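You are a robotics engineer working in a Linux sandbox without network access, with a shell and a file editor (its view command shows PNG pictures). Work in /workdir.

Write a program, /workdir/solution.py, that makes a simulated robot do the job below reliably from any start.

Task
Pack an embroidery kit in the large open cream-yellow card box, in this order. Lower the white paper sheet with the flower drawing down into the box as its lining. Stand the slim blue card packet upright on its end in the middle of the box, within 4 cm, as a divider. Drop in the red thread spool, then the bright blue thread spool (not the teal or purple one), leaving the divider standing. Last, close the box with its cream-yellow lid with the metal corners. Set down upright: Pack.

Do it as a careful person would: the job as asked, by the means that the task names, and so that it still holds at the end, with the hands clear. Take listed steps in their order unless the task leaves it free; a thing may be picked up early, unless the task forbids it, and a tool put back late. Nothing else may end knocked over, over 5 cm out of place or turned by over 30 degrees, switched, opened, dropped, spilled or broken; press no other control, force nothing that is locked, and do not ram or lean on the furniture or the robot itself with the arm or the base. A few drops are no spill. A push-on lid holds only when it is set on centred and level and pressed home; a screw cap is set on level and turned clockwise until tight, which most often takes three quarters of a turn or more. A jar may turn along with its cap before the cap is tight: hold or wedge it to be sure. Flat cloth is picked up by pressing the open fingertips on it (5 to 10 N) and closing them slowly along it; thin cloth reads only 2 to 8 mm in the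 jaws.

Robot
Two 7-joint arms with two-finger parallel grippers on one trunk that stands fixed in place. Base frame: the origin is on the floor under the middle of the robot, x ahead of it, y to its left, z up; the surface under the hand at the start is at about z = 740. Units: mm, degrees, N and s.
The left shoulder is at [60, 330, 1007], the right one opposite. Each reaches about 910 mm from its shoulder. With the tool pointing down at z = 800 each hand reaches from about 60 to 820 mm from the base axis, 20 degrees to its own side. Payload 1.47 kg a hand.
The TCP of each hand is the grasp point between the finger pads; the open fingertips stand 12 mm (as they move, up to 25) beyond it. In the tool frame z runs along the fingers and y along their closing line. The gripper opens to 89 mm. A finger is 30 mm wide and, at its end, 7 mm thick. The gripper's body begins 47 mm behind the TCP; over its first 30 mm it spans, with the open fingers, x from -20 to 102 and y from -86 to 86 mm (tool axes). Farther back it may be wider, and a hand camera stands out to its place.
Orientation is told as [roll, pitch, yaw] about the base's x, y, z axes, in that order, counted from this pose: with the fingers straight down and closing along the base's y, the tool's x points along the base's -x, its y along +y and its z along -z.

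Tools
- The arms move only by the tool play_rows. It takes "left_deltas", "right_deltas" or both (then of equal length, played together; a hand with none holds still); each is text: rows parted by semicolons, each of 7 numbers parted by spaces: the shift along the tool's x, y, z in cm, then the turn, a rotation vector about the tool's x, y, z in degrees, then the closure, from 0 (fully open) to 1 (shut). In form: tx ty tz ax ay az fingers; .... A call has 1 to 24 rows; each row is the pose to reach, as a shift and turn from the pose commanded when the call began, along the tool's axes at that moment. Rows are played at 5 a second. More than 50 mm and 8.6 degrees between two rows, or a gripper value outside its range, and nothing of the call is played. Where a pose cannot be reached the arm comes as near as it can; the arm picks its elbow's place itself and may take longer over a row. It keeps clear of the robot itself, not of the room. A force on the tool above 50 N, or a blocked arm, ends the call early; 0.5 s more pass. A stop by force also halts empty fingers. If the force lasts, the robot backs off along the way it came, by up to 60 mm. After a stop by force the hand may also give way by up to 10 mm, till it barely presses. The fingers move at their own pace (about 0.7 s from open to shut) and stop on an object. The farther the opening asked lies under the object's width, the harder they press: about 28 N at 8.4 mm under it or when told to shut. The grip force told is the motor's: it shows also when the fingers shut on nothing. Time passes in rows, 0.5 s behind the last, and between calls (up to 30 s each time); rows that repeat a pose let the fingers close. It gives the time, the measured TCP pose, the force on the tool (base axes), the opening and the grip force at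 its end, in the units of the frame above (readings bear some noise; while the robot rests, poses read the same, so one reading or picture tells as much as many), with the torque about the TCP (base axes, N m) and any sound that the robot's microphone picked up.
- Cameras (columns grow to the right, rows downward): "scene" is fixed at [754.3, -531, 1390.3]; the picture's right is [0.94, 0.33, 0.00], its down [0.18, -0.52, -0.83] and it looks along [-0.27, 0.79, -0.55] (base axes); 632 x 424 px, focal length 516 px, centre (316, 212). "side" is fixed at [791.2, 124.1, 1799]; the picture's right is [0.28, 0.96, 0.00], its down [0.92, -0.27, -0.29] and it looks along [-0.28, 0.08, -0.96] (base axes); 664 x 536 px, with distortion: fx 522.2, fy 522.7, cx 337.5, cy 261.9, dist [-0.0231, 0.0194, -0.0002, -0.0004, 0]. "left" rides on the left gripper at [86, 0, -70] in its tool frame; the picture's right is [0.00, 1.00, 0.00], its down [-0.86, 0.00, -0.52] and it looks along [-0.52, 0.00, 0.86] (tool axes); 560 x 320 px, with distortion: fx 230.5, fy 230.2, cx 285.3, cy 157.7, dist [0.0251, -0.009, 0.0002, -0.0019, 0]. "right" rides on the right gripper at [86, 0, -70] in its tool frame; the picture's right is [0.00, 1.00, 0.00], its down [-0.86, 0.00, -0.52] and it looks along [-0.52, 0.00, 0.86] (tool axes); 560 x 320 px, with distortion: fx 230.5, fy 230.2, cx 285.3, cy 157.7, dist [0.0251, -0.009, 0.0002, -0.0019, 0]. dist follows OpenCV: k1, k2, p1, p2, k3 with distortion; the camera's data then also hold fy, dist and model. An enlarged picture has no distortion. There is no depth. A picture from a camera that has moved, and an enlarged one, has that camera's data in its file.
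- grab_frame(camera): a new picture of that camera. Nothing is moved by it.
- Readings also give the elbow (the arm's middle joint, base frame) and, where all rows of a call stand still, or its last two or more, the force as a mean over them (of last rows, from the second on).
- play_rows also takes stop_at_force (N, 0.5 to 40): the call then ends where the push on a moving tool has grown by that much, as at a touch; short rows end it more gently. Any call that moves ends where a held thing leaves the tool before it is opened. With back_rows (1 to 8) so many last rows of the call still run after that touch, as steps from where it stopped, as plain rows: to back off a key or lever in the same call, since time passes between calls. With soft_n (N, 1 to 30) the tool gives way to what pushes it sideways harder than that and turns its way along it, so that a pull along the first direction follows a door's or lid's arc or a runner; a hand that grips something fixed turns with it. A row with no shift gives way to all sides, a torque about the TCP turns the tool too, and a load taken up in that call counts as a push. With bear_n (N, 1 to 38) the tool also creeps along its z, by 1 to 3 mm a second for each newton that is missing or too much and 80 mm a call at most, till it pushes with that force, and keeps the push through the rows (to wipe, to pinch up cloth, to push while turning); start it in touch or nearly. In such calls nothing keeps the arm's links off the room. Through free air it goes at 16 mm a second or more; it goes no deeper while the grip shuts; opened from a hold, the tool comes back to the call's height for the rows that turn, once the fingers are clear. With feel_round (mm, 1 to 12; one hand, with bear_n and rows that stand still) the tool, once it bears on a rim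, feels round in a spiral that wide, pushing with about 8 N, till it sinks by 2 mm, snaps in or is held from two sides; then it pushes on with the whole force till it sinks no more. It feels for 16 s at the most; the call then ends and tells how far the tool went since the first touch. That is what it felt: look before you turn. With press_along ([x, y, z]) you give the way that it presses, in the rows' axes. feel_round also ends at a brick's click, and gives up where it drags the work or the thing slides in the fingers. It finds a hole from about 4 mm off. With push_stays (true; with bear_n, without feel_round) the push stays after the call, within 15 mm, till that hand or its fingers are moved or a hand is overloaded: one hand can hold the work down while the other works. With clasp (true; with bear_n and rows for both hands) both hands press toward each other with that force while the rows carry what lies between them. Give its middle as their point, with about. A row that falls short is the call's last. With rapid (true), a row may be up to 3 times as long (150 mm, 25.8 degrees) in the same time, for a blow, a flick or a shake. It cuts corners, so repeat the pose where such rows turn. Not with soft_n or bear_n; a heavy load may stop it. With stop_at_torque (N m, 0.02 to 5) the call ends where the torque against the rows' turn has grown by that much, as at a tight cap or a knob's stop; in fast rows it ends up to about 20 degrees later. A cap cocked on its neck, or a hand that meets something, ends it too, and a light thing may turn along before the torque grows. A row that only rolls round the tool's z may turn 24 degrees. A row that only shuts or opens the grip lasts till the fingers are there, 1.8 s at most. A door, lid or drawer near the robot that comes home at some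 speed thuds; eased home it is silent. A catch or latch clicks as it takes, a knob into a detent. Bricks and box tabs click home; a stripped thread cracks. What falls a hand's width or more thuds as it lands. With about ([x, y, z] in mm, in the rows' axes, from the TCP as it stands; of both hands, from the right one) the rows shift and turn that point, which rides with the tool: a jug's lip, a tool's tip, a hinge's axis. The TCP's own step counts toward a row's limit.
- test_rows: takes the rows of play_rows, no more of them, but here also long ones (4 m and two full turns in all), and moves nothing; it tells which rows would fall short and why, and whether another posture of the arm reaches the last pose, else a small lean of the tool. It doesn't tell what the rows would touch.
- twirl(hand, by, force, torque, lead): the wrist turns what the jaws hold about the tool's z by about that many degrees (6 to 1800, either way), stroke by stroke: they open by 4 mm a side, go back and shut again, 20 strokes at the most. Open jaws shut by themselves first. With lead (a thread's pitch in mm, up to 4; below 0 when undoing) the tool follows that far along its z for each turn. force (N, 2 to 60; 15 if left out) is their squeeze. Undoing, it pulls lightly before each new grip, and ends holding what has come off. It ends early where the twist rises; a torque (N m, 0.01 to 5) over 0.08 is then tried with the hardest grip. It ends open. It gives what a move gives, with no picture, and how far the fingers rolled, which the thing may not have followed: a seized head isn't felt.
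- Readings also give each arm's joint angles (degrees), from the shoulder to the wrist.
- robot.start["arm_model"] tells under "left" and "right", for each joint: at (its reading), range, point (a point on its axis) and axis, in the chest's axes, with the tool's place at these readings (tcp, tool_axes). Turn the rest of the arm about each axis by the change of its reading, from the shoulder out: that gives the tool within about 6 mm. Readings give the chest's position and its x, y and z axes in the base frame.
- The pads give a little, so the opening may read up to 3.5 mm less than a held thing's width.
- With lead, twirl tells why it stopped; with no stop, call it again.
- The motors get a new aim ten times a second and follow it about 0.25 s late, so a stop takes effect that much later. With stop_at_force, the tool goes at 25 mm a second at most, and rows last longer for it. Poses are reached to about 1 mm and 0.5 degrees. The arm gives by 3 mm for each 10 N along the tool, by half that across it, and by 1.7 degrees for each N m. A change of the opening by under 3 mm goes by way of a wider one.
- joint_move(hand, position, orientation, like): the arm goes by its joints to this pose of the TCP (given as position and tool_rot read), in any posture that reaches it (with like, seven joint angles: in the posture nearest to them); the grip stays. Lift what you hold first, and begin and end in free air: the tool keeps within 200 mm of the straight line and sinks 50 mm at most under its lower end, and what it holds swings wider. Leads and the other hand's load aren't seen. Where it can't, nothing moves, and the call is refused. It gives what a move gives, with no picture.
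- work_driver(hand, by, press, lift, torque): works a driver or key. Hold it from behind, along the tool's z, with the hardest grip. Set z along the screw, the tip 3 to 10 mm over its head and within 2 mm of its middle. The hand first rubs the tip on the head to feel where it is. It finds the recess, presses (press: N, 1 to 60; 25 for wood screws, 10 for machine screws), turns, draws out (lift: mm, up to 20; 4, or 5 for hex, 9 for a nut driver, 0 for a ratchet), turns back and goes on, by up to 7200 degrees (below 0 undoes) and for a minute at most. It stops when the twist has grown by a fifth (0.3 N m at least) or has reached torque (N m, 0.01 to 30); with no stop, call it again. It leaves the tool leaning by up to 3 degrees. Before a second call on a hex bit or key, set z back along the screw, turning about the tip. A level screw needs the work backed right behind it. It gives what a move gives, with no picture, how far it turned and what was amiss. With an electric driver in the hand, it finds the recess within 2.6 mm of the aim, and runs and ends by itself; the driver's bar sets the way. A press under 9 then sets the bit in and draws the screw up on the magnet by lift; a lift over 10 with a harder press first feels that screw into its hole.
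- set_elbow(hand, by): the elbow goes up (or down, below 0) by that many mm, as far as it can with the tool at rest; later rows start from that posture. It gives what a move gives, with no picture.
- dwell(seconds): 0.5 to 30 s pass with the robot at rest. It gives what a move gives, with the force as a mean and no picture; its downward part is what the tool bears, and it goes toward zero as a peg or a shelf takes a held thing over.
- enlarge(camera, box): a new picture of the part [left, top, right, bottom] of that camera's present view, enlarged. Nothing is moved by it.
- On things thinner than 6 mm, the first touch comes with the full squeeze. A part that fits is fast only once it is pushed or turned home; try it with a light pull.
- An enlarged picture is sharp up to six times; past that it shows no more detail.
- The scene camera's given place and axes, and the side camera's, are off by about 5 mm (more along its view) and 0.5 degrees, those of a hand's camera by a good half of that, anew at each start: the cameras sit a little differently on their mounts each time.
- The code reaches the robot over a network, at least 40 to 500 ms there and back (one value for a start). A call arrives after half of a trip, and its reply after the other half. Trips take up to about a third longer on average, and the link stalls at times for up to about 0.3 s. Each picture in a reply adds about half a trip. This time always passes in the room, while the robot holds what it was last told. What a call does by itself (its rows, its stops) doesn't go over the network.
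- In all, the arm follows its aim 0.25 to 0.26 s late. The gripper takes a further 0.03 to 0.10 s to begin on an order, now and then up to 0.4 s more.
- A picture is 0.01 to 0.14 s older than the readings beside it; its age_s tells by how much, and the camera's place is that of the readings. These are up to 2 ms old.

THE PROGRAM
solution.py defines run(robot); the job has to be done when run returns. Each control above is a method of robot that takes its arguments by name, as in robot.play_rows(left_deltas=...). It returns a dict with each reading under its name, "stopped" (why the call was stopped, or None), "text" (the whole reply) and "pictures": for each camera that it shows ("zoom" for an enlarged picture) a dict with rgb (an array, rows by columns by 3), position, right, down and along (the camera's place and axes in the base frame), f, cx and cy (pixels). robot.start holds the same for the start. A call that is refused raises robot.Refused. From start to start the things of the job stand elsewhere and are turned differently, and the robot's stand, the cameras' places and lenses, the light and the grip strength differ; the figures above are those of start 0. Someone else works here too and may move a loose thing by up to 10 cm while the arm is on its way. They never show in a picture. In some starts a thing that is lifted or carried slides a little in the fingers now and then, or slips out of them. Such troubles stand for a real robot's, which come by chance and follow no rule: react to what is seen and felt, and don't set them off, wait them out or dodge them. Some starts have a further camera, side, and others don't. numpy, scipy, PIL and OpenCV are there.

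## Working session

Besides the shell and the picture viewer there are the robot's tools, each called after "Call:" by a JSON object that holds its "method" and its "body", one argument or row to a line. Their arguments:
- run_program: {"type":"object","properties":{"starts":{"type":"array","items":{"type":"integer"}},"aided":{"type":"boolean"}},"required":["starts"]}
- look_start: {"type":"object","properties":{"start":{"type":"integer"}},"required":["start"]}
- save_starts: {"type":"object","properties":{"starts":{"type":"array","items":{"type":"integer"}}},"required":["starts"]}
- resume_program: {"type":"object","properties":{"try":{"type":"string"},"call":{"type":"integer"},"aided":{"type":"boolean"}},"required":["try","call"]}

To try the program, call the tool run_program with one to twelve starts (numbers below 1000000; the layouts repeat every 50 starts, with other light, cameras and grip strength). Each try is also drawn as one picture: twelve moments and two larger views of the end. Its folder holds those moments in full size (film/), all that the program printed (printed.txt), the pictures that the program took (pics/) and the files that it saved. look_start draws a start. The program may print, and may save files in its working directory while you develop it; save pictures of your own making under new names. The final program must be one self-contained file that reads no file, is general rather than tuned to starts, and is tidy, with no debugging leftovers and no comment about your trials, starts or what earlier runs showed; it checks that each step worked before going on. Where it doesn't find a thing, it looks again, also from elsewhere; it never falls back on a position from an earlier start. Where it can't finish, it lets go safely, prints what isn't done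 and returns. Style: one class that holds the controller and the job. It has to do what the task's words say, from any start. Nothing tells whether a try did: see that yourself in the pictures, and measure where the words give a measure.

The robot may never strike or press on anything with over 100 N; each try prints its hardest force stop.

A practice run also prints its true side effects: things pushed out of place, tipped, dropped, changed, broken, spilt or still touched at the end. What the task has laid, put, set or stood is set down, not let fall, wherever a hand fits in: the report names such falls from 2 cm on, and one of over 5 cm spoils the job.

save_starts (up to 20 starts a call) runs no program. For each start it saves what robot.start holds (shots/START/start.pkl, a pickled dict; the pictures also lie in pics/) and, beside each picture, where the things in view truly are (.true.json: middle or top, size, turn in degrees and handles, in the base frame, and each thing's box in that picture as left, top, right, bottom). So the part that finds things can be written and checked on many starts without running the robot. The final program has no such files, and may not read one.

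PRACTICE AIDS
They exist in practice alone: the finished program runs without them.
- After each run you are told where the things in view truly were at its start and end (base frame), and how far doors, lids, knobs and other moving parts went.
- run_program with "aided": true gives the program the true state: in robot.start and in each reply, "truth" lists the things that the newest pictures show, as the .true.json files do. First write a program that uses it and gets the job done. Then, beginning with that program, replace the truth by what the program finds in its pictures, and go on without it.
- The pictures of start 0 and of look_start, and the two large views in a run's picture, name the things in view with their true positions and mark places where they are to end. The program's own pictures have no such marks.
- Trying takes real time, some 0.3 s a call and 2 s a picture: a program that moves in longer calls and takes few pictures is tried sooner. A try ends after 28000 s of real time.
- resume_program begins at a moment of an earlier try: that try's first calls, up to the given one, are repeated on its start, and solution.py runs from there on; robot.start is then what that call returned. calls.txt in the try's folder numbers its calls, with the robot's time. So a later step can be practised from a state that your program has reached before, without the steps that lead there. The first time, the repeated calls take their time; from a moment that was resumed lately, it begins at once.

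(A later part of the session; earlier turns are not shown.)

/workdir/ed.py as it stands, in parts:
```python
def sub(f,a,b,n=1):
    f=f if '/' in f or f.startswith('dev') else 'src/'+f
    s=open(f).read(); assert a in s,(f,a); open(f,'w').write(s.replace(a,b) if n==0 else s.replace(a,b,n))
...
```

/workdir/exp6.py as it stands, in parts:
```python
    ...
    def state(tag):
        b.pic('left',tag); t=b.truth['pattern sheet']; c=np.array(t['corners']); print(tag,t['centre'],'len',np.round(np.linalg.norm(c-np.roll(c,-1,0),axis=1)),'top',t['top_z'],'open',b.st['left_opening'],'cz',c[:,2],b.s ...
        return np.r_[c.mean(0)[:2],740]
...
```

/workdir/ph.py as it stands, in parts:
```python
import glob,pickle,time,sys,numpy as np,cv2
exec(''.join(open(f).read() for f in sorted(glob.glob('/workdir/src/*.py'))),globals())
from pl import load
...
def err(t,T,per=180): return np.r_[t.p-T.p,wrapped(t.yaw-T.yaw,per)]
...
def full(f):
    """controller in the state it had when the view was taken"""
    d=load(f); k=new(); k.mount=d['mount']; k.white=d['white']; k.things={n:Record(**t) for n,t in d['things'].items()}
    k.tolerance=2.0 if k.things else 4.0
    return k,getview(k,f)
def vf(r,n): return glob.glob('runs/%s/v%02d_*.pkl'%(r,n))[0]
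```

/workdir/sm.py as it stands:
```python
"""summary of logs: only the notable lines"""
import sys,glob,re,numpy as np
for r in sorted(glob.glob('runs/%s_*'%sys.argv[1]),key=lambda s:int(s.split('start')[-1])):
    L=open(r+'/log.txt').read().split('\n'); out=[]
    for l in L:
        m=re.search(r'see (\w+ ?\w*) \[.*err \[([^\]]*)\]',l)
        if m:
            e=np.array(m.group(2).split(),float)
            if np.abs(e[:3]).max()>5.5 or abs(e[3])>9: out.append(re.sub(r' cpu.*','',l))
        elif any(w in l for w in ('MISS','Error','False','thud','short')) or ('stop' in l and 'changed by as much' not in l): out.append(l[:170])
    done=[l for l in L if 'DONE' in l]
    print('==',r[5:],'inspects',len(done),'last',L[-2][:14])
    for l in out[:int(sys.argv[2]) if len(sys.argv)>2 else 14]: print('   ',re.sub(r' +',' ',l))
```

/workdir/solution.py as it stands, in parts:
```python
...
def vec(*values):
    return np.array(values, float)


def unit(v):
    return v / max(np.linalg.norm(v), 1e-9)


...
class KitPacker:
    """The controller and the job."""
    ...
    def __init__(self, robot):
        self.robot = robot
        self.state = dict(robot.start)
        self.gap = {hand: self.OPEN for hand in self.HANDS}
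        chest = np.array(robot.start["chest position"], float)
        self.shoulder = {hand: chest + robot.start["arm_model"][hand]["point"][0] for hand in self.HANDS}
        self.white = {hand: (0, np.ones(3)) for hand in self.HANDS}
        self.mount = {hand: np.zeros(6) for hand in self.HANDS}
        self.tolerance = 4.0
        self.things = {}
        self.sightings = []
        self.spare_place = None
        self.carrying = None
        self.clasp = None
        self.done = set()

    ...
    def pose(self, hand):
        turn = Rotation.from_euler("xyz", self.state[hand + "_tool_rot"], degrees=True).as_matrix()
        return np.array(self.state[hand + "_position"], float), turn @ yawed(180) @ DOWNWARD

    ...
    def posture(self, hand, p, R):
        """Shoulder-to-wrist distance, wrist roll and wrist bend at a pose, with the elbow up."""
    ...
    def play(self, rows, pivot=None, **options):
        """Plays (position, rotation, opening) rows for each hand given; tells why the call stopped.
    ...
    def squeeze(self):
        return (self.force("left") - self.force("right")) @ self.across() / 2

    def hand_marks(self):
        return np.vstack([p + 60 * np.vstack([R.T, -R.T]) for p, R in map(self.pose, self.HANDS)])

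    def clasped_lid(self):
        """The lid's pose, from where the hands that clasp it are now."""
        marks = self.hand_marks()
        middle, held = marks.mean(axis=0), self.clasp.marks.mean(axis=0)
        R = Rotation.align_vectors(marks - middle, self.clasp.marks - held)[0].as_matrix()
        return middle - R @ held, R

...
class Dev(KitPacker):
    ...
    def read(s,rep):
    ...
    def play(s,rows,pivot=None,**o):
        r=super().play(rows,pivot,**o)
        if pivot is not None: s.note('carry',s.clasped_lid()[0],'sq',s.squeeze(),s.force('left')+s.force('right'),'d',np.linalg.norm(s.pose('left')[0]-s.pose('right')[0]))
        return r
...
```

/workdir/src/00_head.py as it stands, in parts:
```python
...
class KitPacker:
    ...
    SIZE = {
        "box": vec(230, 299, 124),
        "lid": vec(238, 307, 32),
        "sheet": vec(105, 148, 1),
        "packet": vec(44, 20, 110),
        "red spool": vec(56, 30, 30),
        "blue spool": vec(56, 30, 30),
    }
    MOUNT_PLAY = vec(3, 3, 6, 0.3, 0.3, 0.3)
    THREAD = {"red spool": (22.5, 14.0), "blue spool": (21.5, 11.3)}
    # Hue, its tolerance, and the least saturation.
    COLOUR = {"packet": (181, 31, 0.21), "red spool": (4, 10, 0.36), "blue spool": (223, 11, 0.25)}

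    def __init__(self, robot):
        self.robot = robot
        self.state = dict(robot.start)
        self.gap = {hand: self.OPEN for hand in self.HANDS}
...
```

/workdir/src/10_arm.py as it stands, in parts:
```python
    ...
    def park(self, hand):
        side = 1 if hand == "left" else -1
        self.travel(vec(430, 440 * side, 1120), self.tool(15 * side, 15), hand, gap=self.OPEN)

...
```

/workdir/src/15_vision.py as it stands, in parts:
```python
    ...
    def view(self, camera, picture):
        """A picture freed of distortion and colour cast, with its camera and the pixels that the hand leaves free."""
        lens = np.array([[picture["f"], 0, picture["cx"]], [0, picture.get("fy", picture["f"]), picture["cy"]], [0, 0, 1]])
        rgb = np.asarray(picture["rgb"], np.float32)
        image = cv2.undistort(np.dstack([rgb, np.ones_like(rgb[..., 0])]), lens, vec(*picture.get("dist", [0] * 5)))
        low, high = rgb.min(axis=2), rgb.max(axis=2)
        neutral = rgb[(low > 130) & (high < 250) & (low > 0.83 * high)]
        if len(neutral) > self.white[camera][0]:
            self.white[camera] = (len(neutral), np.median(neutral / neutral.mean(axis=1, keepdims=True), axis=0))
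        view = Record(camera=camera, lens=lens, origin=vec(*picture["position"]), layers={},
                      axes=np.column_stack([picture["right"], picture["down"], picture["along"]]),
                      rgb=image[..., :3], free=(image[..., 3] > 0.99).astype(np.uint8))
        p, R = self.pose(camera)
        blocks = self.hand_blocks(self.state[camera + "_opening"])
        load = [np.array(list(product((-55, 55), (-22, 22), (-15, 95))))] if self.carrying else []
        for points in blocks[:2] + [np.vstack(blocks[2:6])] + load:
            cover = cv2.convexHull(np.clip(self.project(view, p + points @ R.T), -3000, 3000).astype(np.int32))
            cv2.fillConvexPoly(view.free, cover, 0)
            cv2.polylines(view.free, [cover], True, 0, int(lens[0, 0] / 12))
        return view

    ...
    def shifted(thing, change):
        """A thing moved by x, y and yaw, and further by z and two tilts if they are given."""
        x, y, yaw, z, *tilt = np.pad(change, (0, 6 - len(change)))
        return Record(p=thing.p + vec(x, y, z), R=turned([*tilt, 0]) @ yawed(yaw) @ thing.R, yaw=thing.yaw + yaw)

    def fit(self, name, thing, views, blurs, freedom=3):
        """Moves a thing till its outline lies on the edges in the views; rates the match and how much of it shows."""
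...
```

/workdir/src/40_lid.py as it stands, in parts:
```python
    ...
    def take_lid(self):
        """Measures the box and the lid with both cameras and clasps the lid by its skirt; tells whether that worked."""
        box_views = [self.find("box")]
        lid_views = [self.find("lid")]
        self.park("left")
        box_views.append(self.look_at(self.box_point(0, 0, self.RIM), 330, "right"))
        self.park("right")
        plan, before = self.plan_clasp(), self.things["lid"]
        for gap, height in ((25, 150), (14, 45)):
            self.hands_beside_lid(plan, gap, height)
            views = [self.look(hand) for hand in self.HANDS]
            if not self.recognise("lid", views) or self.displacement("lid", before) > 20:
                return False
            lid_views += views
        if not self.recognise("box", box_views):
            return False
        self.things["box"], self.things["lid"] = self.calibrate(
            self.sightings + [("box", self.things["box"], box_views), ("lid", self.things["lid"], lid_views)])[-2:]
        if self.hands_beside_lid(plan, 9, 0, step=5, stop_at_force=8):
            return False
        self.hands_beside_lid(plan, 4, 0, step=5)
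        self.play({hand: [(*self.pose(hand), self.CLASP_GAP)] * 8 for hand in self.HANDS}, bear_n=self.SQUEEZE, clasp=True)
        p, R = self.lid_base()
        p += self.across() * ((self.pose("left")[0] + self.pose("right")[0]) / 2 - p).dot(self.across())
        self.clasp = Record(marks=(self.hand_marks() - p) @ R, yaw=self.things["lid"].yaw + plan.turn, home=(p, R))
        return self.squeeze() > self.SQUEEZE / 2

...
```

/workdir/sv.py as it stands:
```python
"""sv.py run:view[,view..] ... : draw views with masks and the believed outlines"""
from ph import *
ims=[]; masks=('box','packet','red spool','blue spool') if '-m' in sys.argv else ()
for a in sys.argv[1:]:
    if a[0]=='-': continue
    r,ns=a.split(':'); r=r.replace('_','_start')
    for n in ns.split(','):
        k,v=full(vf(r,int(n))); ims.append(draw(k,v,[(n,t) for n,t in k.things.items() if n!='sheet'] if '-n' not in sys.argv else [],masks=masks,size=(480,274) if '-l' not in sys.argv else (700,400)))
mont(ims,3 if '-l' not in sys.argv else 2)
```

View /workdir/m.png

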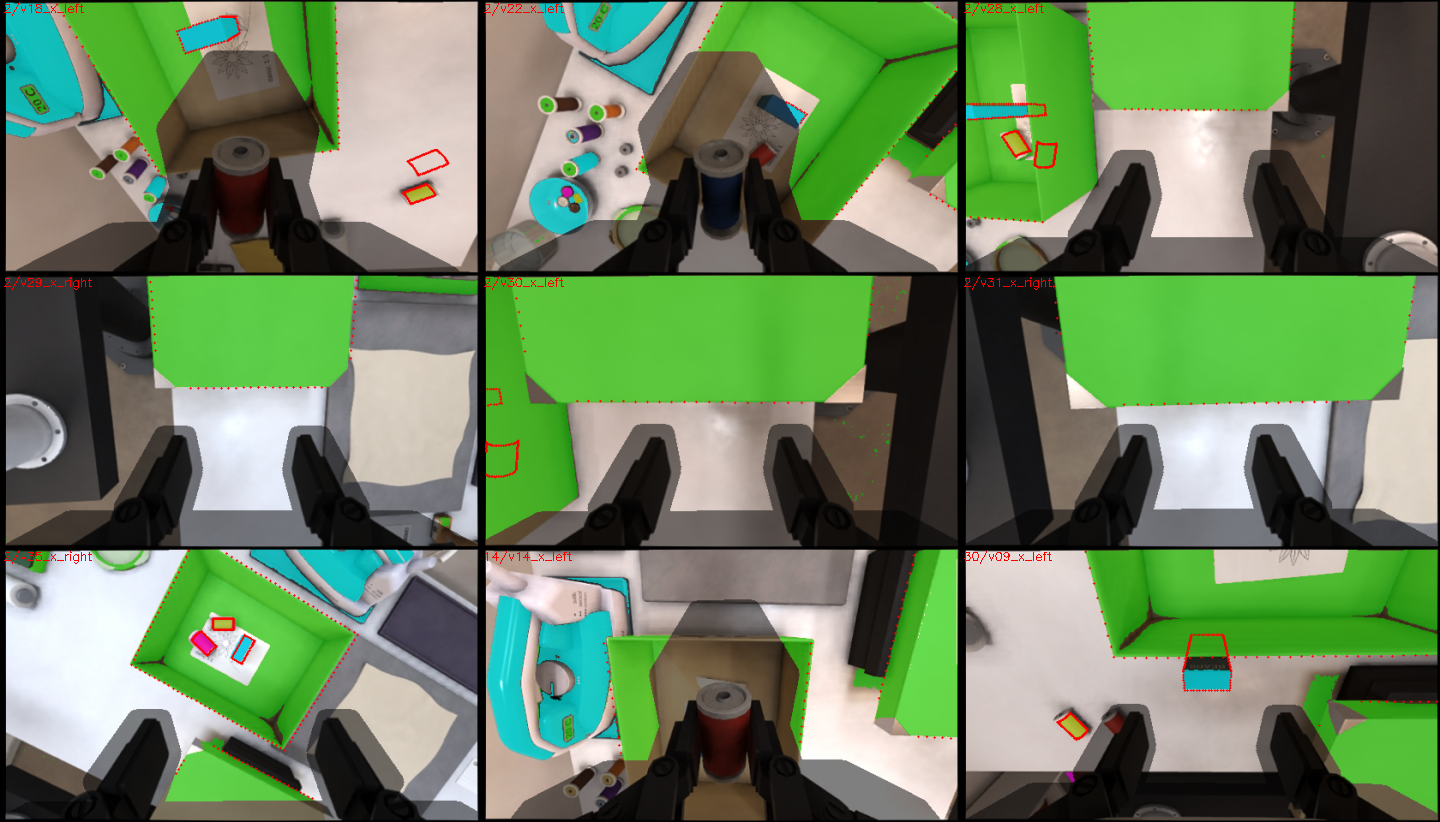

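```bash
cd /workdir; python - <<'E'
from ed import *
sub('15_vision.py','''        load = [np.array(list(product((-55, 55), (-22, 22), (-15, 95))))] if self.carrying else []
''','''        load = [np.array(list(product(*self.BULK[self.carrying])))] if self.carrying else []
''')
sub('00_head.py','''    MOUNT_PLAY''','''    # The space that a held thing may fill, along the tool's axes.
    BULK = {
        "sheet": ((-55, 55), (-22, 22), (-15, 95)),
        "packet": ((-50, 25), (-22, 22), (-15, 95)),
        "red spool": ((-30, 30), (-15, 15), (-8, 28)),
        "blue spool": ((-30, 30), (-15, 15), (-8, 28)),
    }
    MOUNT_PLAY''')
sub('40_lid.py','''        self.park("left")
        box_views.append(''','''        self.park("left")
        self.tolerance = 4.0
        box_views.append(''')
E
cat > q3.py <<'E'
from ph import *
for r,ns,n,tol in [('019_start2',[18],'box',2),('019_start2',[22],'box',2),('019_start14',[14],'box',2),('019_start14',[18],'box',2),('019_start2',[30,31],'lid',4),('019_start2',[38,39],'lid',4),('019_start2',[28,29],'lid',4)]:
    V=[]
    for i in ns: k,v=full(vf(r,i)); V.append(v)
    k.tolerance=tol
    t=k.fit(n,k.things[n],V,(6,3,1.5)); print(r,ns,err(t,v.truth[n]),t.match,t.shown, [round(k.fit(n,k.shifted(k.things[n],d),V,(6,3,1.5)).match,2) for d in ([40,0,0],[0,40,0],[-60,30,0],[30,-70,0])])
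E
python q3.py
```

```text
019_start2 [18] [ 0.9 -0.5  0.  -0.3] 0.750037779809052 0.39166666666666666 [np.float64(0.24), np.float64(0.0), np.float64(0.0), np.float64(0.1)]
019_start2 [22] [ 0.3 -0.8  0.  -0.6] 0.5047924990450916 0.425 [np.float64(0.02), np.float64(0.11), np.float64(0.08), np.float64(0.02)]
019_start14 [14] [0.3 3.8 0.  0. ] 0.0 0.21666666666666667 [np.float64(0.0), np.float64(0.0), np.float64(0.0), np.float64(0.0)]
019_start14 [18] [ 0.4 -2.8  0.   0.1] 0.7099291412805289 0.4 [np.float64(0.71), np.float64(0.0), np.float64(0.0), np.float64(0.08)]
019_start2 [30, 31] [-1.5  1.   0.  -0.2] 0.5734567343322372 0.24166666666666667 [np.float64(0.0), np.float64(0.0), np.float64(0.0), np.float64(0.0)]
019_start2 [38, 39] [-1.6  1.1  0.  -0.2] 0.5839416775730293 0.25 [np.float64(0.0), np.float64(0.0), np.float64(0.03), np.float64(0.0)]
019_start2 [28, 29] [-1.7  1.   0.  -0.7] 0.7644080927618254 0.325 [np.float64(0.76), np.float64(0.0), np.float64(0.76), np.float64(0.0)]
```

```bash
cd /workdir; cat src/*.py dev_log.py > solution.py; python -c "import solution"
```

```text
(no output)
```

Call:
{"method": "run_program", "body": {
  "starts": [0,1,5,7,9,20,23,39],
  "aided": true
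}}

```text
start 0: the program ran to its end; ended at 375 s after 185 calls; force stops 0; side effects: none; picture: runs/020_start0/film.png
truly, at the start (base frame, mm): pattern sheet middle [480.0, 300.0, 740.0]; cream storage box middle [740.0, 220.0, 802.0], turned 0.0 degrees; bead pack middle [566.0, 535.0, 795.0], turned 170.0 degrees; cream storage box top [740.0, 220.0, 744.0], turned 0.0 degrees; thread spool middle [450.0, 450.0, 755.0], turned -105.0 degrees; thread spool middle [450.0, 530.0, 755.0], turned -105.0 degrees; cream storage box lid middle [430.0, 0.0, 835.0], turned 0.0 degrees; archive box lid middle [430.0, 0.0, 806.0], turned 0.0 degrees; archive box middle [430.0, 0.0, 778.0], turned 0.0 degrees; lint roller middle [610.0, 710.0, 766.0], turned -85.0 degrees
truly, at the end (base frame, mm): pattern sheet middle [739.0, 218.0, 745.0]; cream storage box middle [740.0, 220.0, 802.0], turned 0.0 degrees; bead pack middle [741.0, 220.0, 799.0], turned -180.0 degrees; cream storage box top [740.0, 220.0, 744.0], turned 0.0 degrees; thread spool middle [706.0, 119.0, 761.0], turned 0.0 degrees; thread spool middle [711.0, 296.0, 759.0], turned -17.0 degrees; cream storage box lid middle [712.0, 198.0, 877.0], turned -1.0 degrees; teal iron dial middle [996.0, 102.0, 830.0], turned to 0.0 degrees (shut 0.0, open 270.0); teal iron middle [996.0, 102.0, 824.0], turned 82.0 degrees; archive box lid middle [430.0, 0.0, 806.0], turned 0.0 degrees
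truly, parts that move: teal iron dial turns from 0 (shut) to 270 (open) degrees: 0 at the start, 0 to 0 on the way, 0 at the end
Stopped: the lid is not to be seen. Not done: lid.
end t 375.1 calls 185

start 1: the program ran to its end; ended at 386 s after 174 calls; force stops 0; side effects: none; picture: runs/020_start1/film.png
truly, at the start (base frame, mm): pattern sheet middle [480.0, 250.0, 740.0]; cream storage box middle [729.0, 134.0, 802.0], turned 13.0 degrees; bead pack middle [428.0, 536.0, 795.0], turned 161.0 degrees; cream storage box top [729.0, 134.0, 744.0], turned 13.0 degrees; thread spool middle [450.0, 400.0, 755.0], turned -105.0 degrees; thread spool middle [450.0, 480.0, 755.0], turned -105.0 degrees; cream storage box lid middle [430.0, -50.0, 835.0], turned 0.0 degrees; archive box lid middle [430.0, -50.0, 806.0], turned 0.0 degrees; archive box middle [430.0, -50.0, 778.0], turned 0.0 degrees
truly, at the end (base frame, mm): pattern sheet middle [699.0, 76.0, 745.0]; cream storage box middle [720.0, 128.0, 802.0], turned 7.0 degrees; bead pack middle [718.0, 127.0, 800.0], turned -173.0 degrees; cream storage box top [720.0, 128.0, 744.0], turned 7.0 degrees; thread spool middle [703.0, 25.0, 760.0], turned -8.0 degrees; thread spool middle [680.0, 203.0, 759.0], turned -83.0 degrees; cream storage box lid middle [430.0, -50.0, 835.0], turned 0.0 degrees; archive box lid middle [430.0, -50.0, 806.0], turned 0.0 degrees; archive box middle [430.0, -50.0, 778.0], turned 0.0 degrees
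truly, parts that move: teal iron dial turns from 0 (shut) to 270 (open) degrees: 0 at the start, 0 to 0 on the way, 0 at the end
Stopped: the lid does not go on. Not done: lid.
end t 385.5 calls 174

start 5: the program ran to its end; ended at 360 s after 167 calls; force stops 0; side effects: none; picture: runs/020_start5/film.png
truly, at the start (base frame, mm): pattern sheet middle [480.0, 250.0, 740.0]; cream storage box middle [755.0, 142.0, 802.0], turned -176.0 degrees; bead pack middle [660.0, 473.0, 795.0], turned 117.0 degrees; cream storage box top [755.0, 142.0, 744.0], turned -176.0 degrees; thread spool middle [450.0, 400.0, 755.0], turned -105.0 degrees; thread spool middle [450.0, 480.0, 755.0], turned -105.0 degrees; cream storage box lid middle [430.0, -50.0, 835.0], turned 0.0 degrees; archive box lid middle [430.0, -50.0, 806.0], turned 0.0 degrees; archive box middle [430.0, -50.0, 778.0], turned 0.0 degrees
truly, at the end (base frame, mm): pattern sheet middle [752.0, 173.0, 745.0]; cream storage box middle [767.0, 149.0, 802.0], turned -176.0 degrees; bead pack middle [785.0, 141.0, 799.0], turned 173.0 degrees; cream storage box top [767.0, 149.0, 744.0], turned -176.0 degrees; thread spool middle [732.0, 228.0, 759.0], turned -11.0 degrees; thread spool middle [745.0, 46.0, 759.0], turned 4.0 degrees; cream storage box lid middle [767.0, 150.0, 851.0], turned 4.0 degrees; lint roller middle [610.0, 660.0, 766.0], turned -85.0 degrees
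truly, parts that move: teal iron dial turns from 0 (shut) to 270 (open) degrees: 0 at the start, 0 to 0 on the way, 0 at the end
end t 360.1 calls 167

start 7: the program ran to its end; ended at 301 s after 149 calls; force stops 0; side effects: none; picture: runs/020_start7/film.png
truly, at the start (base frame, mm): pattern sheet middle [480.0, 250.0, 740.0]; cream storage box middle [740.0, 170.0, 802.0], turned 0.0 degrees; bead pack middle [561.0, 188.0, 795.0], turned -39.0 degrees; cream storage box top [740.0, 170.0, 744.0], turned 0.0 degrees; thread spool middle [450.0, 400.0, 755.0], turned -105.0 degrees; thread spool middle [450.0, 480.0, 755.0], turned -105.0 degrees; cream storage box lid middle [430.0, -50.0, 835.0], turned 0.0 degrees; archive box lid middle [430.0, -50.0, 806.0], turned 0.0 degrees; archive box middle [430.0, -50.0, 778.0], turned 0.0 degrees
truly, at the end (base frame, mm): pattern sheet middle [747.0, 170.0, 744.0]; cream storage box middle [752.0, 179.0, 802.0], turned 0.0 degrees; bead pack middle [747.0, 176.0, 799.0], turned 0.0 degrees; cream storage box top [752.0, 179.0, 744.0], turned 0.0 degrees; thread spool middle [726.0, 281.0, 760.0], turned 179.0 degrees; thread spool middle [723.0, 79.0, 760.0], turned 7.0 degrees; cream storage box lid middle [753.0, 179.0, 852.0], turned 0.0 degrees; lint roller middle [610.0, 660.0, 766.0], turned -85.0 degrees
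truly, parts that move: teal iron dial turns from 0 (shut) to 270 (open) degrees: 0 at the start, 0 to 0 on the way, 0 at the end
end t 300.6 calls 149

start 9: the program ran to its end; ended at 371 s after 158 calls; force stops 0; side effects: none; picture: runs/020_start9/film.png
truly, at the start (base frame, mm): pattern sheet middle [430.0, 200.0, 740.0]; cream storage box middle [679.0, 151.0, 802.0], turned 95.0 degrees; bead pack middle [424.0, 570.0, 795.0], turned -133.0 degrees; cream storage box top [679.0, 151.0, 744.0], turned 95.0 degrees; thread spool middle [400.0, 350.0, 755.0], turned -105.0 degrees; thread spool middle [400.0, 430.0, 755.0], turned -105.0 degrees; cream storage box lid middle [380.0, -100.0, 835.0], turned 0.0 degrees; archive box lid middle [380.0, -100.0, 806.0], turned 0.0 degrees; archive box middle [380.0, -100.0, 778.0], turned 0.0 degrees
truly, at the end (base frame, mm): pattern sheet middle [684.0, 146.0, 744.0]; cream storage box middle [683.0, 161.0, 802.0], turned 96.0 degrees; bead pack middle [681.0, 158.0, 799.0], turned -84.0 degrees; cream storage box top [683.0, 161.0, 744.0], turned 96.0 degrees; thread spool middle [601.0, 184.0, 760.0], turned -68.0 degrees; thread spool middle [781.0, 202.0, 760.0], turned -86.0 degrees; cream storage box lid middle [683.0, 161.0, 852.0], turned 96.0 degrees; lint roller middle [560.0, 610.0, 766.0], turned -85.0 degrees; sponge middle [650.0, 560.0, 756.0]
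truly, parts that move: teal iron dial turns from 0 (shut) to 270 (open) degrees: 0 at the start, 0 to 0 on the way, 0 at the end
end t 371.0 calls 158

start 20: the program ran to its end; ended at 315 s after 151 calls; force stops 0; side effects: none; picture: runs/020_start20/film.png
truly, at the start (base frame, mm): pattern sheet middle [480.0, 250.0, 740.0]; cream storage box middle [748.0, 153.0, 802.0], turned 12.0 degrees; bead pack middle [661.0, 373.0, 795.0], turned 170.0 degrees; cream storage box top [748.0, 153.0, 744.0], turned 12.0 degrees; thread spool middle [450.0, 400.0, 755.0], turned -105.0 degrees; thread spool middle [450.0, 480.0, 755.0], turned -105.0 degrees; cream storage box lid middle [430.0, -50.0, 835.0], turned 0.0 degrees; archive box lid middle [430.0, -50.0, 806.0], turned 0.0 degrees; archive box middle [430.0, -50.0, 778.0], turned 0.0 degrees
truly, at the end (base frame, mm): pattern sheet middle [750.0, 156.0, 744.0]; cream storage box middle [758.0, 162.0, 802.0], turned 13.0 degrees; bead pack middle [758.0, 159.0, 799.0], turned -167.0 degrees; cream storage box top [758.0, 162.0, 744.0], turned 13.0 degrees; thread spool middle [706.0, 251.0, 759.0], turned -167.0 degrees; thread spool middle [779.0, 224.0, 759.0], turned 44.0 degrees; cream storage box lid middle [758.0, 162.0, 851.0], turned 13.0 degrees; lint roller middle [610.0, 660.0, 766.0], turned -85.0 degrees
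truly, parts that move: teal iron dial turns from 0 (shut) to 270 (open) degrees: 0 at the start, 0 to 0 on the way, 0 at the end
end t 315.2 calls 151

start 23: the program ran to its end; ended at 487 s after 230 calls; force stops 0; side effects: none; picture: runs/020_start23/film.png
truly, at the start (base frame, mm): pattern sheet middle [380.0, 300.0, 740.0]; cream storage box middle [639.0, 251.0, 802.0], turned 88.0 degrees; bead pack middle [302.0, 361.0, 795.0], turned 106.0 degrees; cream storage box top [639.0, 251.0, 744.0], turned 88.0 degrees; thread spool middle [350.0, 450.0, 755.0], turned -105.0 degrees; thread spool middle [350.0, 530.0, 755.0], turned -105.0 degrees; cream storage box lid middle [330.0, 0.0, 835.0], turned 0.0 degrees; archive box lid middle [330.0, 0.0, 806.0], turned 0.0 degrees; archive box middle [330.0, 0.0, 778.0], turned 0.0 degrees
truly, at the end (base frame, mm): pattern sheet middle [661.0, 238.0, 744.0]; cream storage box middle [639.0, 251.0, 802.0], turned 88.0 degrees; bead pack middle [640.0, 253.0, 799.0], turned 88.0 degrees; cream storage box top [639.0, 251.0, 744.0], turned 88.0 degrees; thread spool middle [743.0, 279.0, 759.0], turned 88.0 degrees; thread spool middle [741.0, 217.0, 759.0], turned 74.0 degrees; cream storage box lid middle [635.0, 248.0, 880.0], turned 89.0 degrees; teal iron dial middle [896.0, 102.0, 830.0], turned to 0.0 degrees (shut 0.0, open 270.0); teal iron middle [896.0, 102.0, 824.0], turned 82.0 degrees; thread spool middle [870.0, 300.0, 768.0], turned -90.0 degrees; teal iron rest middle [895.0, 100.0, 746.0], turned -90.0 degrees; bobbin middle [825.0, 355.0, 746.0], turned -90.0 degrees; thread spool middle [890.0, 355.0, 768.0], turned -90.0 degrees
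truly, parts that move: teal iron dial turns from 0 (shut) to 270 (open) degrees: 0 at the start, 0 to 0 on the way, 0 at the end
Stopped: the box is not to be seen. Not done: lid.
end t 486.6 calls 230

start 39: the program ran to its end; ended at 343 s after 160 calls; force stops 0; side effects: none; picture: runs/020_start39/film.png
truly, at the start (base frame, mm): pattern sheet middle [430.0, 250.0, 740.0]; cream storage box middle [679.0, 150.0, 802.0], turned 162.0 degrees; bead pack middle [652.0, 388.0, 795.0], turned 68.0 degrees; cream storage box top [679.0, 150.0, 744.0], turned 162.0 degrees; thread spool middle [400.0, 400.0, 755.0], turned -105.0 degrees; thread spool middle [400.0, 480.0, 755.0], turned -105.0 degrees; cream storage box lid middle [380.0, -50.0, 835.0], turned 0.0 degrees; archive box lid middle [380.0, -50.0, 806.0], turned 0.0 degrees; lint roller middle [560.0, 660.0, 766.0], turned -85.0 degrees; archive box middle [380.0, -50.0, 778.0], turned 0.0 degrees; sponge middle [650.0, 610.0, 756.0]
truly, at the end (base frame, mm): pattern sheet middle [675.0, 176.0, 745.0]; cream storage box middle [689.0, 157.0, 802.0], turned 163.0 degrees; bead pack middle [685.0, 157.0, 799.0], turned -18.0 degrees; cream storage box top [689.0, 157.0, 744.0], turned 163.0 degrees; thread spool middle [659.0, 63.0, 760.0], turned -76.0 degrees; thread spool middle [683.0, 242.0, 759.0], turned -106.0 degrees; cream storage box lid middle [689.0, 157.0, 852.0], turned -18.0 degrees; lint roller middle [560.0, 660.0, 766.0], turned -85.0 degrees
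truly, parts that move: teal iron dial turns from 0 (shut) to 270 (open) degrees: 0 at the start, 0 to 0 on the way, 0 at the end
end t 342.7 calls 160
```

```bash
cd /workdir; sed -i "s/if np.abs(e\[:3\]).max()>5.5 or abs(e\[3\])>9:/if np.abs(e[:3]).max()>5.5 or (abs(e[3])>9 and 'spool' not in l):/; s/'changed by as much'/'changed by as muc'/" sm.py; python sm.py 020 8; for s in 0 23; do echo; grep -A60 namespace runs/020_start$s/log.txt | cut -c1-140 | head -38; done
```

```text
== 020_start0 inspects 5 last 
     98.6 #43 stop stopped in row 8 (left hand): the held thing left the tool; the comman [564.3 536.1 987.8] [-0.7 0.5 0.2] open 0.0
     98.6 #43 text heard: thud
     99.4 #44 stop stopped in row 1 (left hand): the held thing left the tool; the comman [564.9 534.7 987.6] [ 0.6 -1.7 -0.1] open 0.0
     99.4 #45 MISS box [10]
     168.1 #76 MISS box [16]
     264.0 #121 MISS lid [27, 28]
     321.7 #152 stop stopped in row 6 (right hand): the held thing left the tool; the comma [674.8 378.2 921.2] [-0.2 1.2 -0.3] open 64.1
     332.0 #158 MISS lid [37]
== 020_start1 inspects 4 last 
     161.0 #65 MISS box [13]
     264.7 #110 MISS lid [24, 25]
     299.5 #129 MISS lid [32, 33]
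     334.2 #148 MISS lid [40, 41]
     373.0 #168 MISS lid [48, 49]
     raise RuntimeError("the lid does not go on")
    RuntimeError: the lid does not go on
== 020_start5 inspects 4 last  356.2 #166 se
     21.5 #10 MISS box [1, 2, 3]
     24.7 #12 MISS box [4]
     28.0 #14 MISS box [5]
     31.2 #16 MISS box [6]
     34.5 #18 MISS box [7]
     37.4 #20 MISS box [8]
     40.6 #22 MISS box [9]
     43.4 #24 MISS box [10]
== 020_start7 inspects 4 last  298.0 #148 se
     138.0 #64 MISS box [13]
     194.1 #86 MISS box [17]
== 020_start9 inspects 4 last  366.8 #156 se
     20.5 #9 see lid [1, 2, 3] [381. -93.5 835. ] 0 m 0.57 s 0.57 err [1. 6.5 0. 0.2]
     230.6 #86 MISS box [16]
== 020_start20 inspects 4 last  311.6 #150 se
     18.7 #9 see box [1, 2, 3] [749.6 146.1 802. ] 13 m 0.91 s 0.82 err [ 1.6 -6.9 0. 0.6]
     18.7 #9 see lid [1, 2, 3] [428.3 -56.3 835. ] 0 m 0.76 s 0.59 err [-1.7 -6.3 0. -0.3]
     144.5 #64 MISS box [13]
     202.3 #86 MISS box [17]
     298.9 #144 stop stopped in row 3 (left hand): the held thing left the tool; the comman [660.1 320.6 857. ] [0.4 2.4 1.4] open 62.9
== 020_start23 inspects 4 last 
     20.8 #9 MISS box [1, 2, 3]
     24.7 #11 MISS box [4]
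     27.4 #13 MISS box [5]
     30.6 #15 MISS box [6]
     34.0 #17 see box [7] [645.1 251.3 802. ] 88 m 0.73 s 0.84 err [6.1 0.3 0. 0.1]
     34.0 #17 see packet [1, 2, 3] [856.2 187.3 750. ] -1 m 0.62 s 1.0 err [ 554.2 -173.7 -45. 72.8]
     47.1 #20 MISS packet [8]
     54.9 #24 MISS packet [9]
== 020_start39 inspects 4 last  339.8 #159 se
     19.4 #9 MISS box [1, 2, 3]
     23.1 #11 MISS box [4]
     25.8 #13 MISS box [5]
     28.8 #15 MISS box [6]
     76.8 #35 MISS box [11]
     122.2 #56 MISS box [15]
     174.8 #78 MISS box [19]

 257.4 #115 namespace(side=90, offset=40, lean=9, pitch=22, turn=np.float64(-0.12798981282342936), cost=np.float64(3.7954936047405767))
 262.2 #118 see lid [25, 26] [429.4  -0.6 835. ] 0 m 0.64 s 0.32 err [-0.6 -0.6  0.  -0.5] cpu 0.17
 264.0 #121 MISS lid [27, 28]
 273.4 #126 see lid [29] [430.9   1.2 835. ] 0 m 0.82 s 0.65 err [0.9 1.2 0.  0.4] cpu 0.07
 276.9 #128 see box [30] [740.5 221.5 802. ] 0 m 0.89 s 0.82 err [0.5 1.5 0.  0.2] cpu 0.08
 280.2 #130 see lid [31] [430.9   1.3 835. ] 1 m 0.83 s 0.66 err [0.9 1.3 0.  0.5] cpu 0.06
 292.4 #134 namespace(side=90, offset=40, lean=9, pitch=22, turn=np.float64(-0.34231814713844244), cost=np.float64(3.8259368410963046))
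 297.3 #137 see lid [33, 34] [429.6  -0.6 835. ] 0 m 0.62 s 0.32 err [-0.4 -0.6  0.  -0.5] cpu 0.13
 298.9 #140 see lid [35, 36] [430.4   0.3 835. ] 0 m 0.5 s 0.25 err [ 0.4  0.3  0.  -0. ] cpu 0.15
 298.9 #140 see box [30, 32] [739.6 221.9 802. ] 0 m 0.76 s 0.95 err [-0.4  1.9  0.   0.2] cpu 0.09
 298.9 #140 calib [-0.1 -0.   0.   0.1] [-0.6  0.2  0.   0.2] [ 2.5  3.  -2.  -0.2 -0.3  0. ] [ 1.9 -0.1 -4.5  0.   0.2  0.1]
 307.9 #144    TRUE lid [430.   0. 868.] 0.0 tilt 0
 307.9 #144 carry [428.9   0.1 852. ] sq 21.6 [-0.7 -0.8 -0.3] d 348.7
 309.6 #145    TRUE lid [431.   0. 900.] 0.0 tilt 0
 309.6 #145 carry [429.3  -0.2 883.5] sq 22.5 [ 0.1 -0.6 -1.3] d 348.5
 310.6 #146    TRUE lid [431.   0. 911.] 0.0 tilt 0
 310.6 #146 carry [429.4  -0.4 894.4] sq 21.85 [ 0.5 -0.5 -1.5] d 348.3
 312.4 #147    TRUE lid [479.  33. 911.] 0.0 tilt 0
 312.4 #147 carry [477.9  33.3 894.9] sq 21.55 [-0.3  0.3 -1.8] d 348.6
 314.2 #148    TRUE lid [528.  67. 912.] 0.0 tilt 0
 314.2 #148 carry [526.9  66.6 895.4] sq 21.45 [-0.2  0.5 -1.1] d 348.9
 315.9 #149    TRUE lid [576. 101. 911.] 0.0 tilt 0
 315.9 #149 carry [574.6 101.3 895.6] sq 20.65 [ 0.2  0.3 -0.2] d 348.41
 317.7 #150    TRUE lid [624. 135. 911.] 0.0 tilt 0
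 317.7 #150 carry [623.1 134.8 895.5] sq 20.35 [-0.5 -0.7 -0.2] d 348.6
 319.5 #151    TRUE lid [671. 169. 911.] 0.0 tilt 0
 319.5 #151 carry [669.4 169.5 895.4] sq 22.05 [-0.6 -0.9 -1.6] d 348.3
 321.7 #152    TRUE lid [718. 203. 893.] 0.0 tilt 9
 321.7 #152   stop stopped in row 6 (right hand): the held thing left the tool; the comma [674.8 378.2 921.2] [-0.2  1.2 -0.3] open 64.1
 321.7 #152 carry [716.7 203.4 893.9] sq 1.3 [ 0.6 -0.2 -1.2] d 349.6
 323.1 #153    TRUE lid [712. 198. 877.] -1.0 tilt 10
 332.0 #158 MISS lid [37]
 334.9 #160 MISS lid [38]
 339.5 #162 MISS lid [39]
 343.5 #164 MISS lid [40]
 346.1 #166 MISS lid [41]
 348.9 #168 MISS lid [42]
 352.1 #170 MISS lid [43]

 349.7 #157 namespace(side=0, offset=25, lean=0, pitch=22, turn=np.float64(87.57713943585128), cost=np.float64(3.9713470314429933))
 358.4 #161 see lid [38, 39] [332.   -1.5 835. ] 0 m 0.81 s 0.38 err [ 2.  -1.5  0.  -0.2] cpu 0.14
 360.9 #164 see lid [40, 41] [331.5  -1.5 835. ] 0 m 0.72 s 0.27 err [ 1.5 -1.5  0.   0.3] cpu 0.15
 360.9 #164 see box [35, 37] [644.5 253.1 802. ] 88 m 0.82 s 0.91 err [ 5.5  2.1  0.  -0.4] cpu 0.1
 360.9 #164 calib [ 2.9  1.   0.  -0.5] [ 1.4  0.2  0.  -0. ] [ 1.   1.7  5.6  0.1 -0.1  0.1] [-0.6  0.7 -0.9 -0.3 -0.1 -0.2]
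 368.7 #167    TRUE lid [334.   3. 837.] 0.0 tilt 1
 370.6 #168    TRUE lid [334.   3. 871.] 0.0 tilt 1
 370.6 #168 carry [334.5  -0.  853.6] sq 22.16 [ 0.3 -1.1 -1.4] d 279.24
 372.6 #169    TRUE lid [334.   3. 905.] 0.0 tilt 1
 372.6 #169 carry [334.1   0.2 887.4] sq 22.0 [ 0.2 -0.1 -1.5] d 279.33
 374.0 #170    TRUE lid [334.   3. 912.] 0.0 tilt 1
 374.0 #170 carry [334.5   0.3 893.8] sq 21.45 [ 0.3 -0.4 -2.2] d 279.62
 376.0 #171    TRUE lid [365.  26. 911.] 9.0 tilt 1
 376.0 #171 carry [366.   23.6 893.5] sq 21.97 [ 0.4  0.5 -0.4] d 279.41
 377.9 #172    TRUE lid [397.  50. 911.] 18.0 tilt 1
 377.9 #172 carry [397.9  47.5 892.7] sq 21.05 [ 0.5 -1.6 -1. ] d 279.63
 379.9 #173    TRUE lid [428.  74. 910.] 27.0 tilt 1
 379.9 #173 carry [429.6  71.6 892.4] sq 19.35 [ 0.5  1.1 -0.2] d 279.4
 381.8 #174    TRUE lid [460.  99. 910.] 36.0 tilt 1
 381.8 #174 carry [461.4  96.7 892.4] sq 20.36 [0.  0.2 0.1] d 279.35
 383.7 #175    TRUE lid [492. 123. 910.] 45.0 tilt 0
 383.7 #175 carry [494.2 121.6 892.2] sq 20.75 [-0.7  0.2  0.2] d 279.17
 385.7 #176    TRUE lid [524. 149. 911.] 54.0 tilt 0
 385.7 #176 carry [526.1 147.2 893.3] sq 20.52 [0.  0.1 1. ] d 279.43
 387.6 #177    TRUE lid [556. 174. 911.] 63.0 tilt 1
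 387.6 #177 carry [557.7 172.5 893. ] sq 19.42 [0.2 0.3 1. ] d 279.07
 389.6 #178    TRUE lid [588. 201. 911.] 72.0 tilt 1
 389.6 #178 carry [590.  199.8 893.7] sq 18.54 [-0.2 -0.3 -0.3] d 279.23
 391.5 #179    TRUE lid [619. 228. 911.] 81.0 tilt 1
 391.5 #179 carry [621.1 226.9 894.3] sq 18.69 [0.8 0.3 0.5] d 279.18
 393.2 #180    TRUE lid [643. 253. 911.] 88.0 tilt 1
 393.2 #180 carry [645.2 252.2 894.3] sq 19.65 [-0.2  1.  -1.6] d 279.2
 394.6 #181    TRUE lid [635. 248. 880.] 89.0 tilt 9
 394.6 #181   stop stopped in row 4 (right hand): the held thing left the tool; the comma [617.1 388.5 926. ] [ 0.7 -1.7  0.6] open 63.6
 394.6 #181 carry [641.  249.5 891.2] sq -0.93 [ 1.1 -1.5  0.3] d 278.41
 394.6 #181 nest (-1, 9) False
 407.5 #187 MISS lid [42]
 412.1 #189 MISS lid [43]
```

```bash
cd /workdir; ls runs/020_start0/film; python sv.py -n 020_0:37,38,39 020_23:42,43,44 020_1:24,25 020_5:2; grep -B3 -A8 "held thing" runs/020_start20/log.txt | cut -c1-150; grep -n "play_rows" runs/020_start23/calls.txt | sed -n '120,124p' | cut -c1-200
```

```text
00_0s.png
01_20s.png
02_54s.png
03_70s.png
04_87s.png
05_108s.png
06_142s.png
07_182s.png
08_221s.png
09_262s.png
10_329s.png
11_375s.png
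 296.3 #142    TRUE lid [760. 162. 851.] 13.0 tilt 0
 296.3 #142 carry [755.3 160.9 834.6] sq 21.91 [-2.8 -1.9 12.3] d 350.4
 296.3 #142 nest (-1, 9) True
 298.9 #144   stop stopped in row 3 (left hand): the held thing left the tool; the comman [660.1 320.6 857. ] [0.4 2.4 1.4] open 62.9
 311.6 #150 see lid [27] [758.1 160.9 851. ] 13 m 0.87 s 0.66 err [ 0.1 -1.1  0.   0.4] cpu 0.07
157:157 349.7 s play_rows
158:158 356.3 s play_rows
159:159 358.4 s play_rows
162:162 360.9 s play_rows
165:165 365.4 s play_rows
```

View /workdir/m.png

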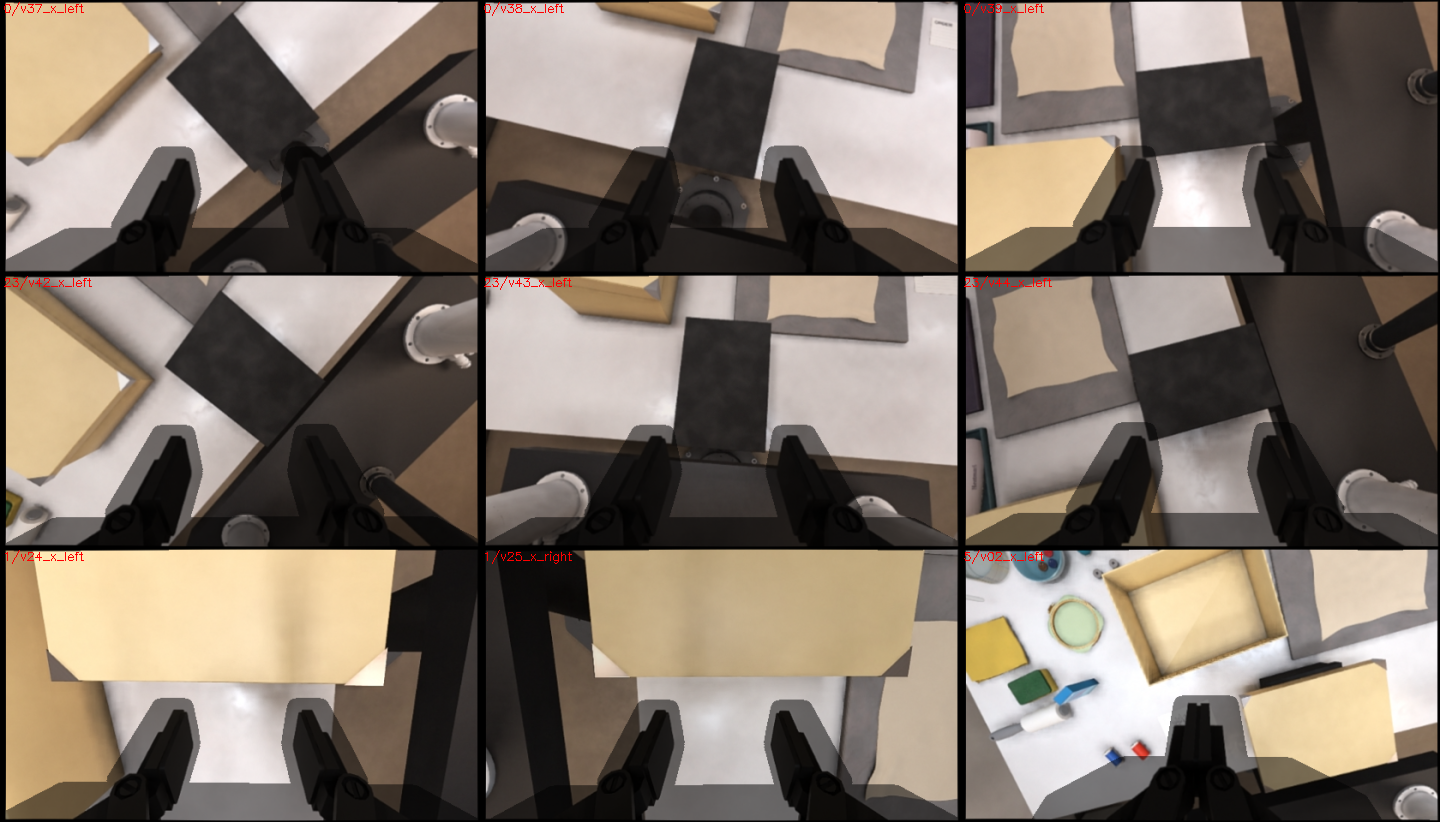

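```bash
cd /workdir; cat > x1.py <<'E'

def run(robot):
    k=KitPacker(robot); np.set_printoptions(precision=1,suppress=True,linewidth=200)
    def rep():
        print(k.state['t'],[ (k.pose(h)[0],np.round(k.state[h+'_joint angles']).astype(int),np.round(k.posture(h,*k.pose(h)))) for h in k.HANDS],'sq %.1f'%k.squeeze())
    rep()
    p=vec(669.4,169.5,895.4); k.clasp=Record(marks=k.hand_marks()-p)
    goal=vec(740,220,894)
    for i in range(9):
        p0,R0=k.clasped_lid(); q=p0+unit(goal-p0)*min(9.7,np.linalg.norm(goal-p0))
        s=k.play({h:[(q,k.pose(h)[1],64)] for h in k.HANDS},p0,bear_n=22,clasp=True); rep()
        if s: print(k.state['text']); break
E
python - <<'E'
import glob
s=''.join(open(f).read() for f in sorted(glob.glob('/workdir/src/*.py')))
s=s.replace('''self.shoulder = {hand: chest + robot.start["arm_model"][hand]["point"][0] for hand in self.HANDS}''','''self.shoulder = {"left":vec(60,330,1007),"right":vec(60,-330,1007)}''')
open('/workdir/solution.py','w').write(s+open('/workdir/x1.py').read())
E
sed -n '149,154p' runs/020_start0/calls.txt
```

```text
149 315.9 s play_rows
150 317.7 s play_rows
151 319.5 s play_rows
152 321.7 s play_rows
153 323.1 s play_rows
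154 324.3 s play_rows
```

Call:
{"method": "resume_program", "body": {
  "try": "020_start0",
  "call": 151
}}

```text
start 0: the program ran to its end; ended at 330 s after 9 calls; force stops 0; side effects: bead pack tipped; picture: runs/021_start0/film.png
truly, at the start (base frame, mm): pattern sheet middle [480.0, 300.0, 740.0]; cream storage box middle [740.0, 220.0, 802.0], turned 0.0 degrees; bead pack middle [566.0, 535.0, 795.0], turned 170.0 degrees; cream storage box top [740.0, 220.0, 744.0], turned 0.0 degrees; thread spool middle [450.0, 450.0, 755.0], turned -105.0 degrees; thread spool middle [450.0, 530.0, 755.0], turned -105.0 degrees; cream storage box lid middle [430.0, 0.0, 835.0], turned 0.0 degrees; archive box lid middle [430.0, 0.0, 806.0], turned 0.0 degrees; archive box middle [430.0, 0.0, 778.0], turned 0.0 degrees; lint roller middle [610.0, 710.0, 766.0], turned -85.0 degrees
truly, at the end (base frame, mm): pattern sheet middle [732.0, 218.0, 749.0]; cream storage box middle [740.0, 218.0, 802.0], turned 0.0 degrees; bead pack middle [556.0, 471.0, 750.0], turned 171.0 degrees; cream storage box top [740.0, 218.0, 744.0], turned 0.0 degrees; thread spool middle [453.0, 443.0, 755.0], turned 114.0 degrees; thread spool middle [450.0, 530.0, 755.0], turned -105.0 degrees; cream storage box lid middle [436.0, 45.0, 835.0], turned -2.0 degrees; teal iron dial middle [996.0, 102.0, 830.0], turned to 0.0 degrees (shut 0.0, open 270.0); bobbin middle [925.0, 355.0, 746.0], turned -90.0 degrees; teal iron middle [996.0, 102.0, 824.0], turned 82.0 degrees; thread spool middle [970.0, 300.0, 768.0], turned -90.0 degrees; bobbin middle [915.0, 400.0, 746.0], turned -90.0 degrees; archive box lid middle [430.0, 1.0, 806.0], turned 0.0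 degrees; embroidery hoop middle [823.0, 502.0, 744.0], turned 40.0 degrees; teal iron rest middle [995.0, 100.0, 746.0], turned -90.0 degrees; thread spool middle [990.0, 355.0, 768.0], turned -90.0 degrees
truly, parts that move: teal iron dial turns from 0 (shut) to 270 (open) degrees: 0 at the start, 0 to 0 on the way, 0 at the end
322.4 [(array([634.7, 213.6, 954.8]), array([  32,   17,  -33,  105,   44,   56, -114]), array([ 487., -108.,   51.])), (array([634.6,  95.8, 941.1]), array([ 39,  35,  -8,  81,  30,  45, -76]), array([568.,  73.,  44.]))] sq 20.9
323.2 [(array([642.6, 219.1, 954.4]), array([  31,   19,  -32,  103,   44,   57, -115]), array([ 494., -109.,   52.])), (array([642. , 101.6, 940.4]), array([ 39,  37,  -8,  77,  30,  46, -76]), array([576.,  73.,  45.]))] sq 21.0
324.0 [(array([650.3, 225.6, 954.1]), array([  30,   20,  -32,  101,   45,   58, -115]), array([ 501., -109.,   53.])), (array([650.4, 107.9, 939.5]), array([ 38,  40,  -8,  74,  29,  48, -75]), array([586.,  72.,  46.]))] sq 22.5
324.8 [(array([657.8, 231.7, 954.2]), array([  29,   22,  -32,   99,   45,   59, -115]), array([ 508., -109.,   54.])), (array([658.2, 113.7, 939.5]), array([ 38,  42,  -8,  70,  29,  49, -74]), array([595.,  71.,  47.]))] sq 21.6
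325.7 [(array([666.4, 237.6, 954.1]), array([  27,   24,  -32,   97,   46,   61, -116]), array([ 516., -109.,   55.])), (array([666. , 119.2, 939.4]), array([ 38,  45,  -8,  66,  28,  50, -73]), array([604.,  70.,  49.]))] sq 21.7
326.4 [(array([673.7, 243.1, 954.1]), array([  26,   25,  -32,   94,   46,   62, -116]), array([ 523., -109.,   56.])), (array([674.8, 125.6, 939.6]), array([ 37,  48,  -8,  61,  28,  52, -72]), array([613.,  70.,  50.]))] sq 22.3
327.2 [(array([682.9, 249.7, 954.8]), array([  24,   27,  -31,   92,   46,   63, -116]), array([ 532., -109.,   57.])), (array([684. , 132.1, 940.1]), array([ 36,  51,  -7,  54,  27,  54, -71]), array([624.,  69.,  53.]))] sq 23.3
328.0 [(array([690.6, 256.2, 953.9]), array([  22,   29,  -31,   89,   47,   65, -116]), array([ 541., -108.,   58.])), (array([694.3, 139.6, 940. ]), array([ 36,  56,  -7,  46,  27,  57, -70]), array([635.,  68.,  56.]))] sq 23.8
328.9 [(array([700.6, 262.9, 955.4]), array([  20,   31,  -30,   85,   47,   67, -115]), array([ 553., -107.,   60.])), (array([708.6, 148.2, 942.1]), array([ 34,  67,  -6,  27,  26,  64, -68]), array([648.,  67.,  63.]))] sq 24.5
329.6 [(array([700.5, 258.1, 952.8]), array([  21,   31,  -30,   86,   47,   66, -115]), array([ 551., -108.,   59.])), (array([705.7, 141.9, 938.8]), array([ 34,  62,  -7,  36,  26,  61, -69]), array([644.,  67.,  60.]))] sq 21.4
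```

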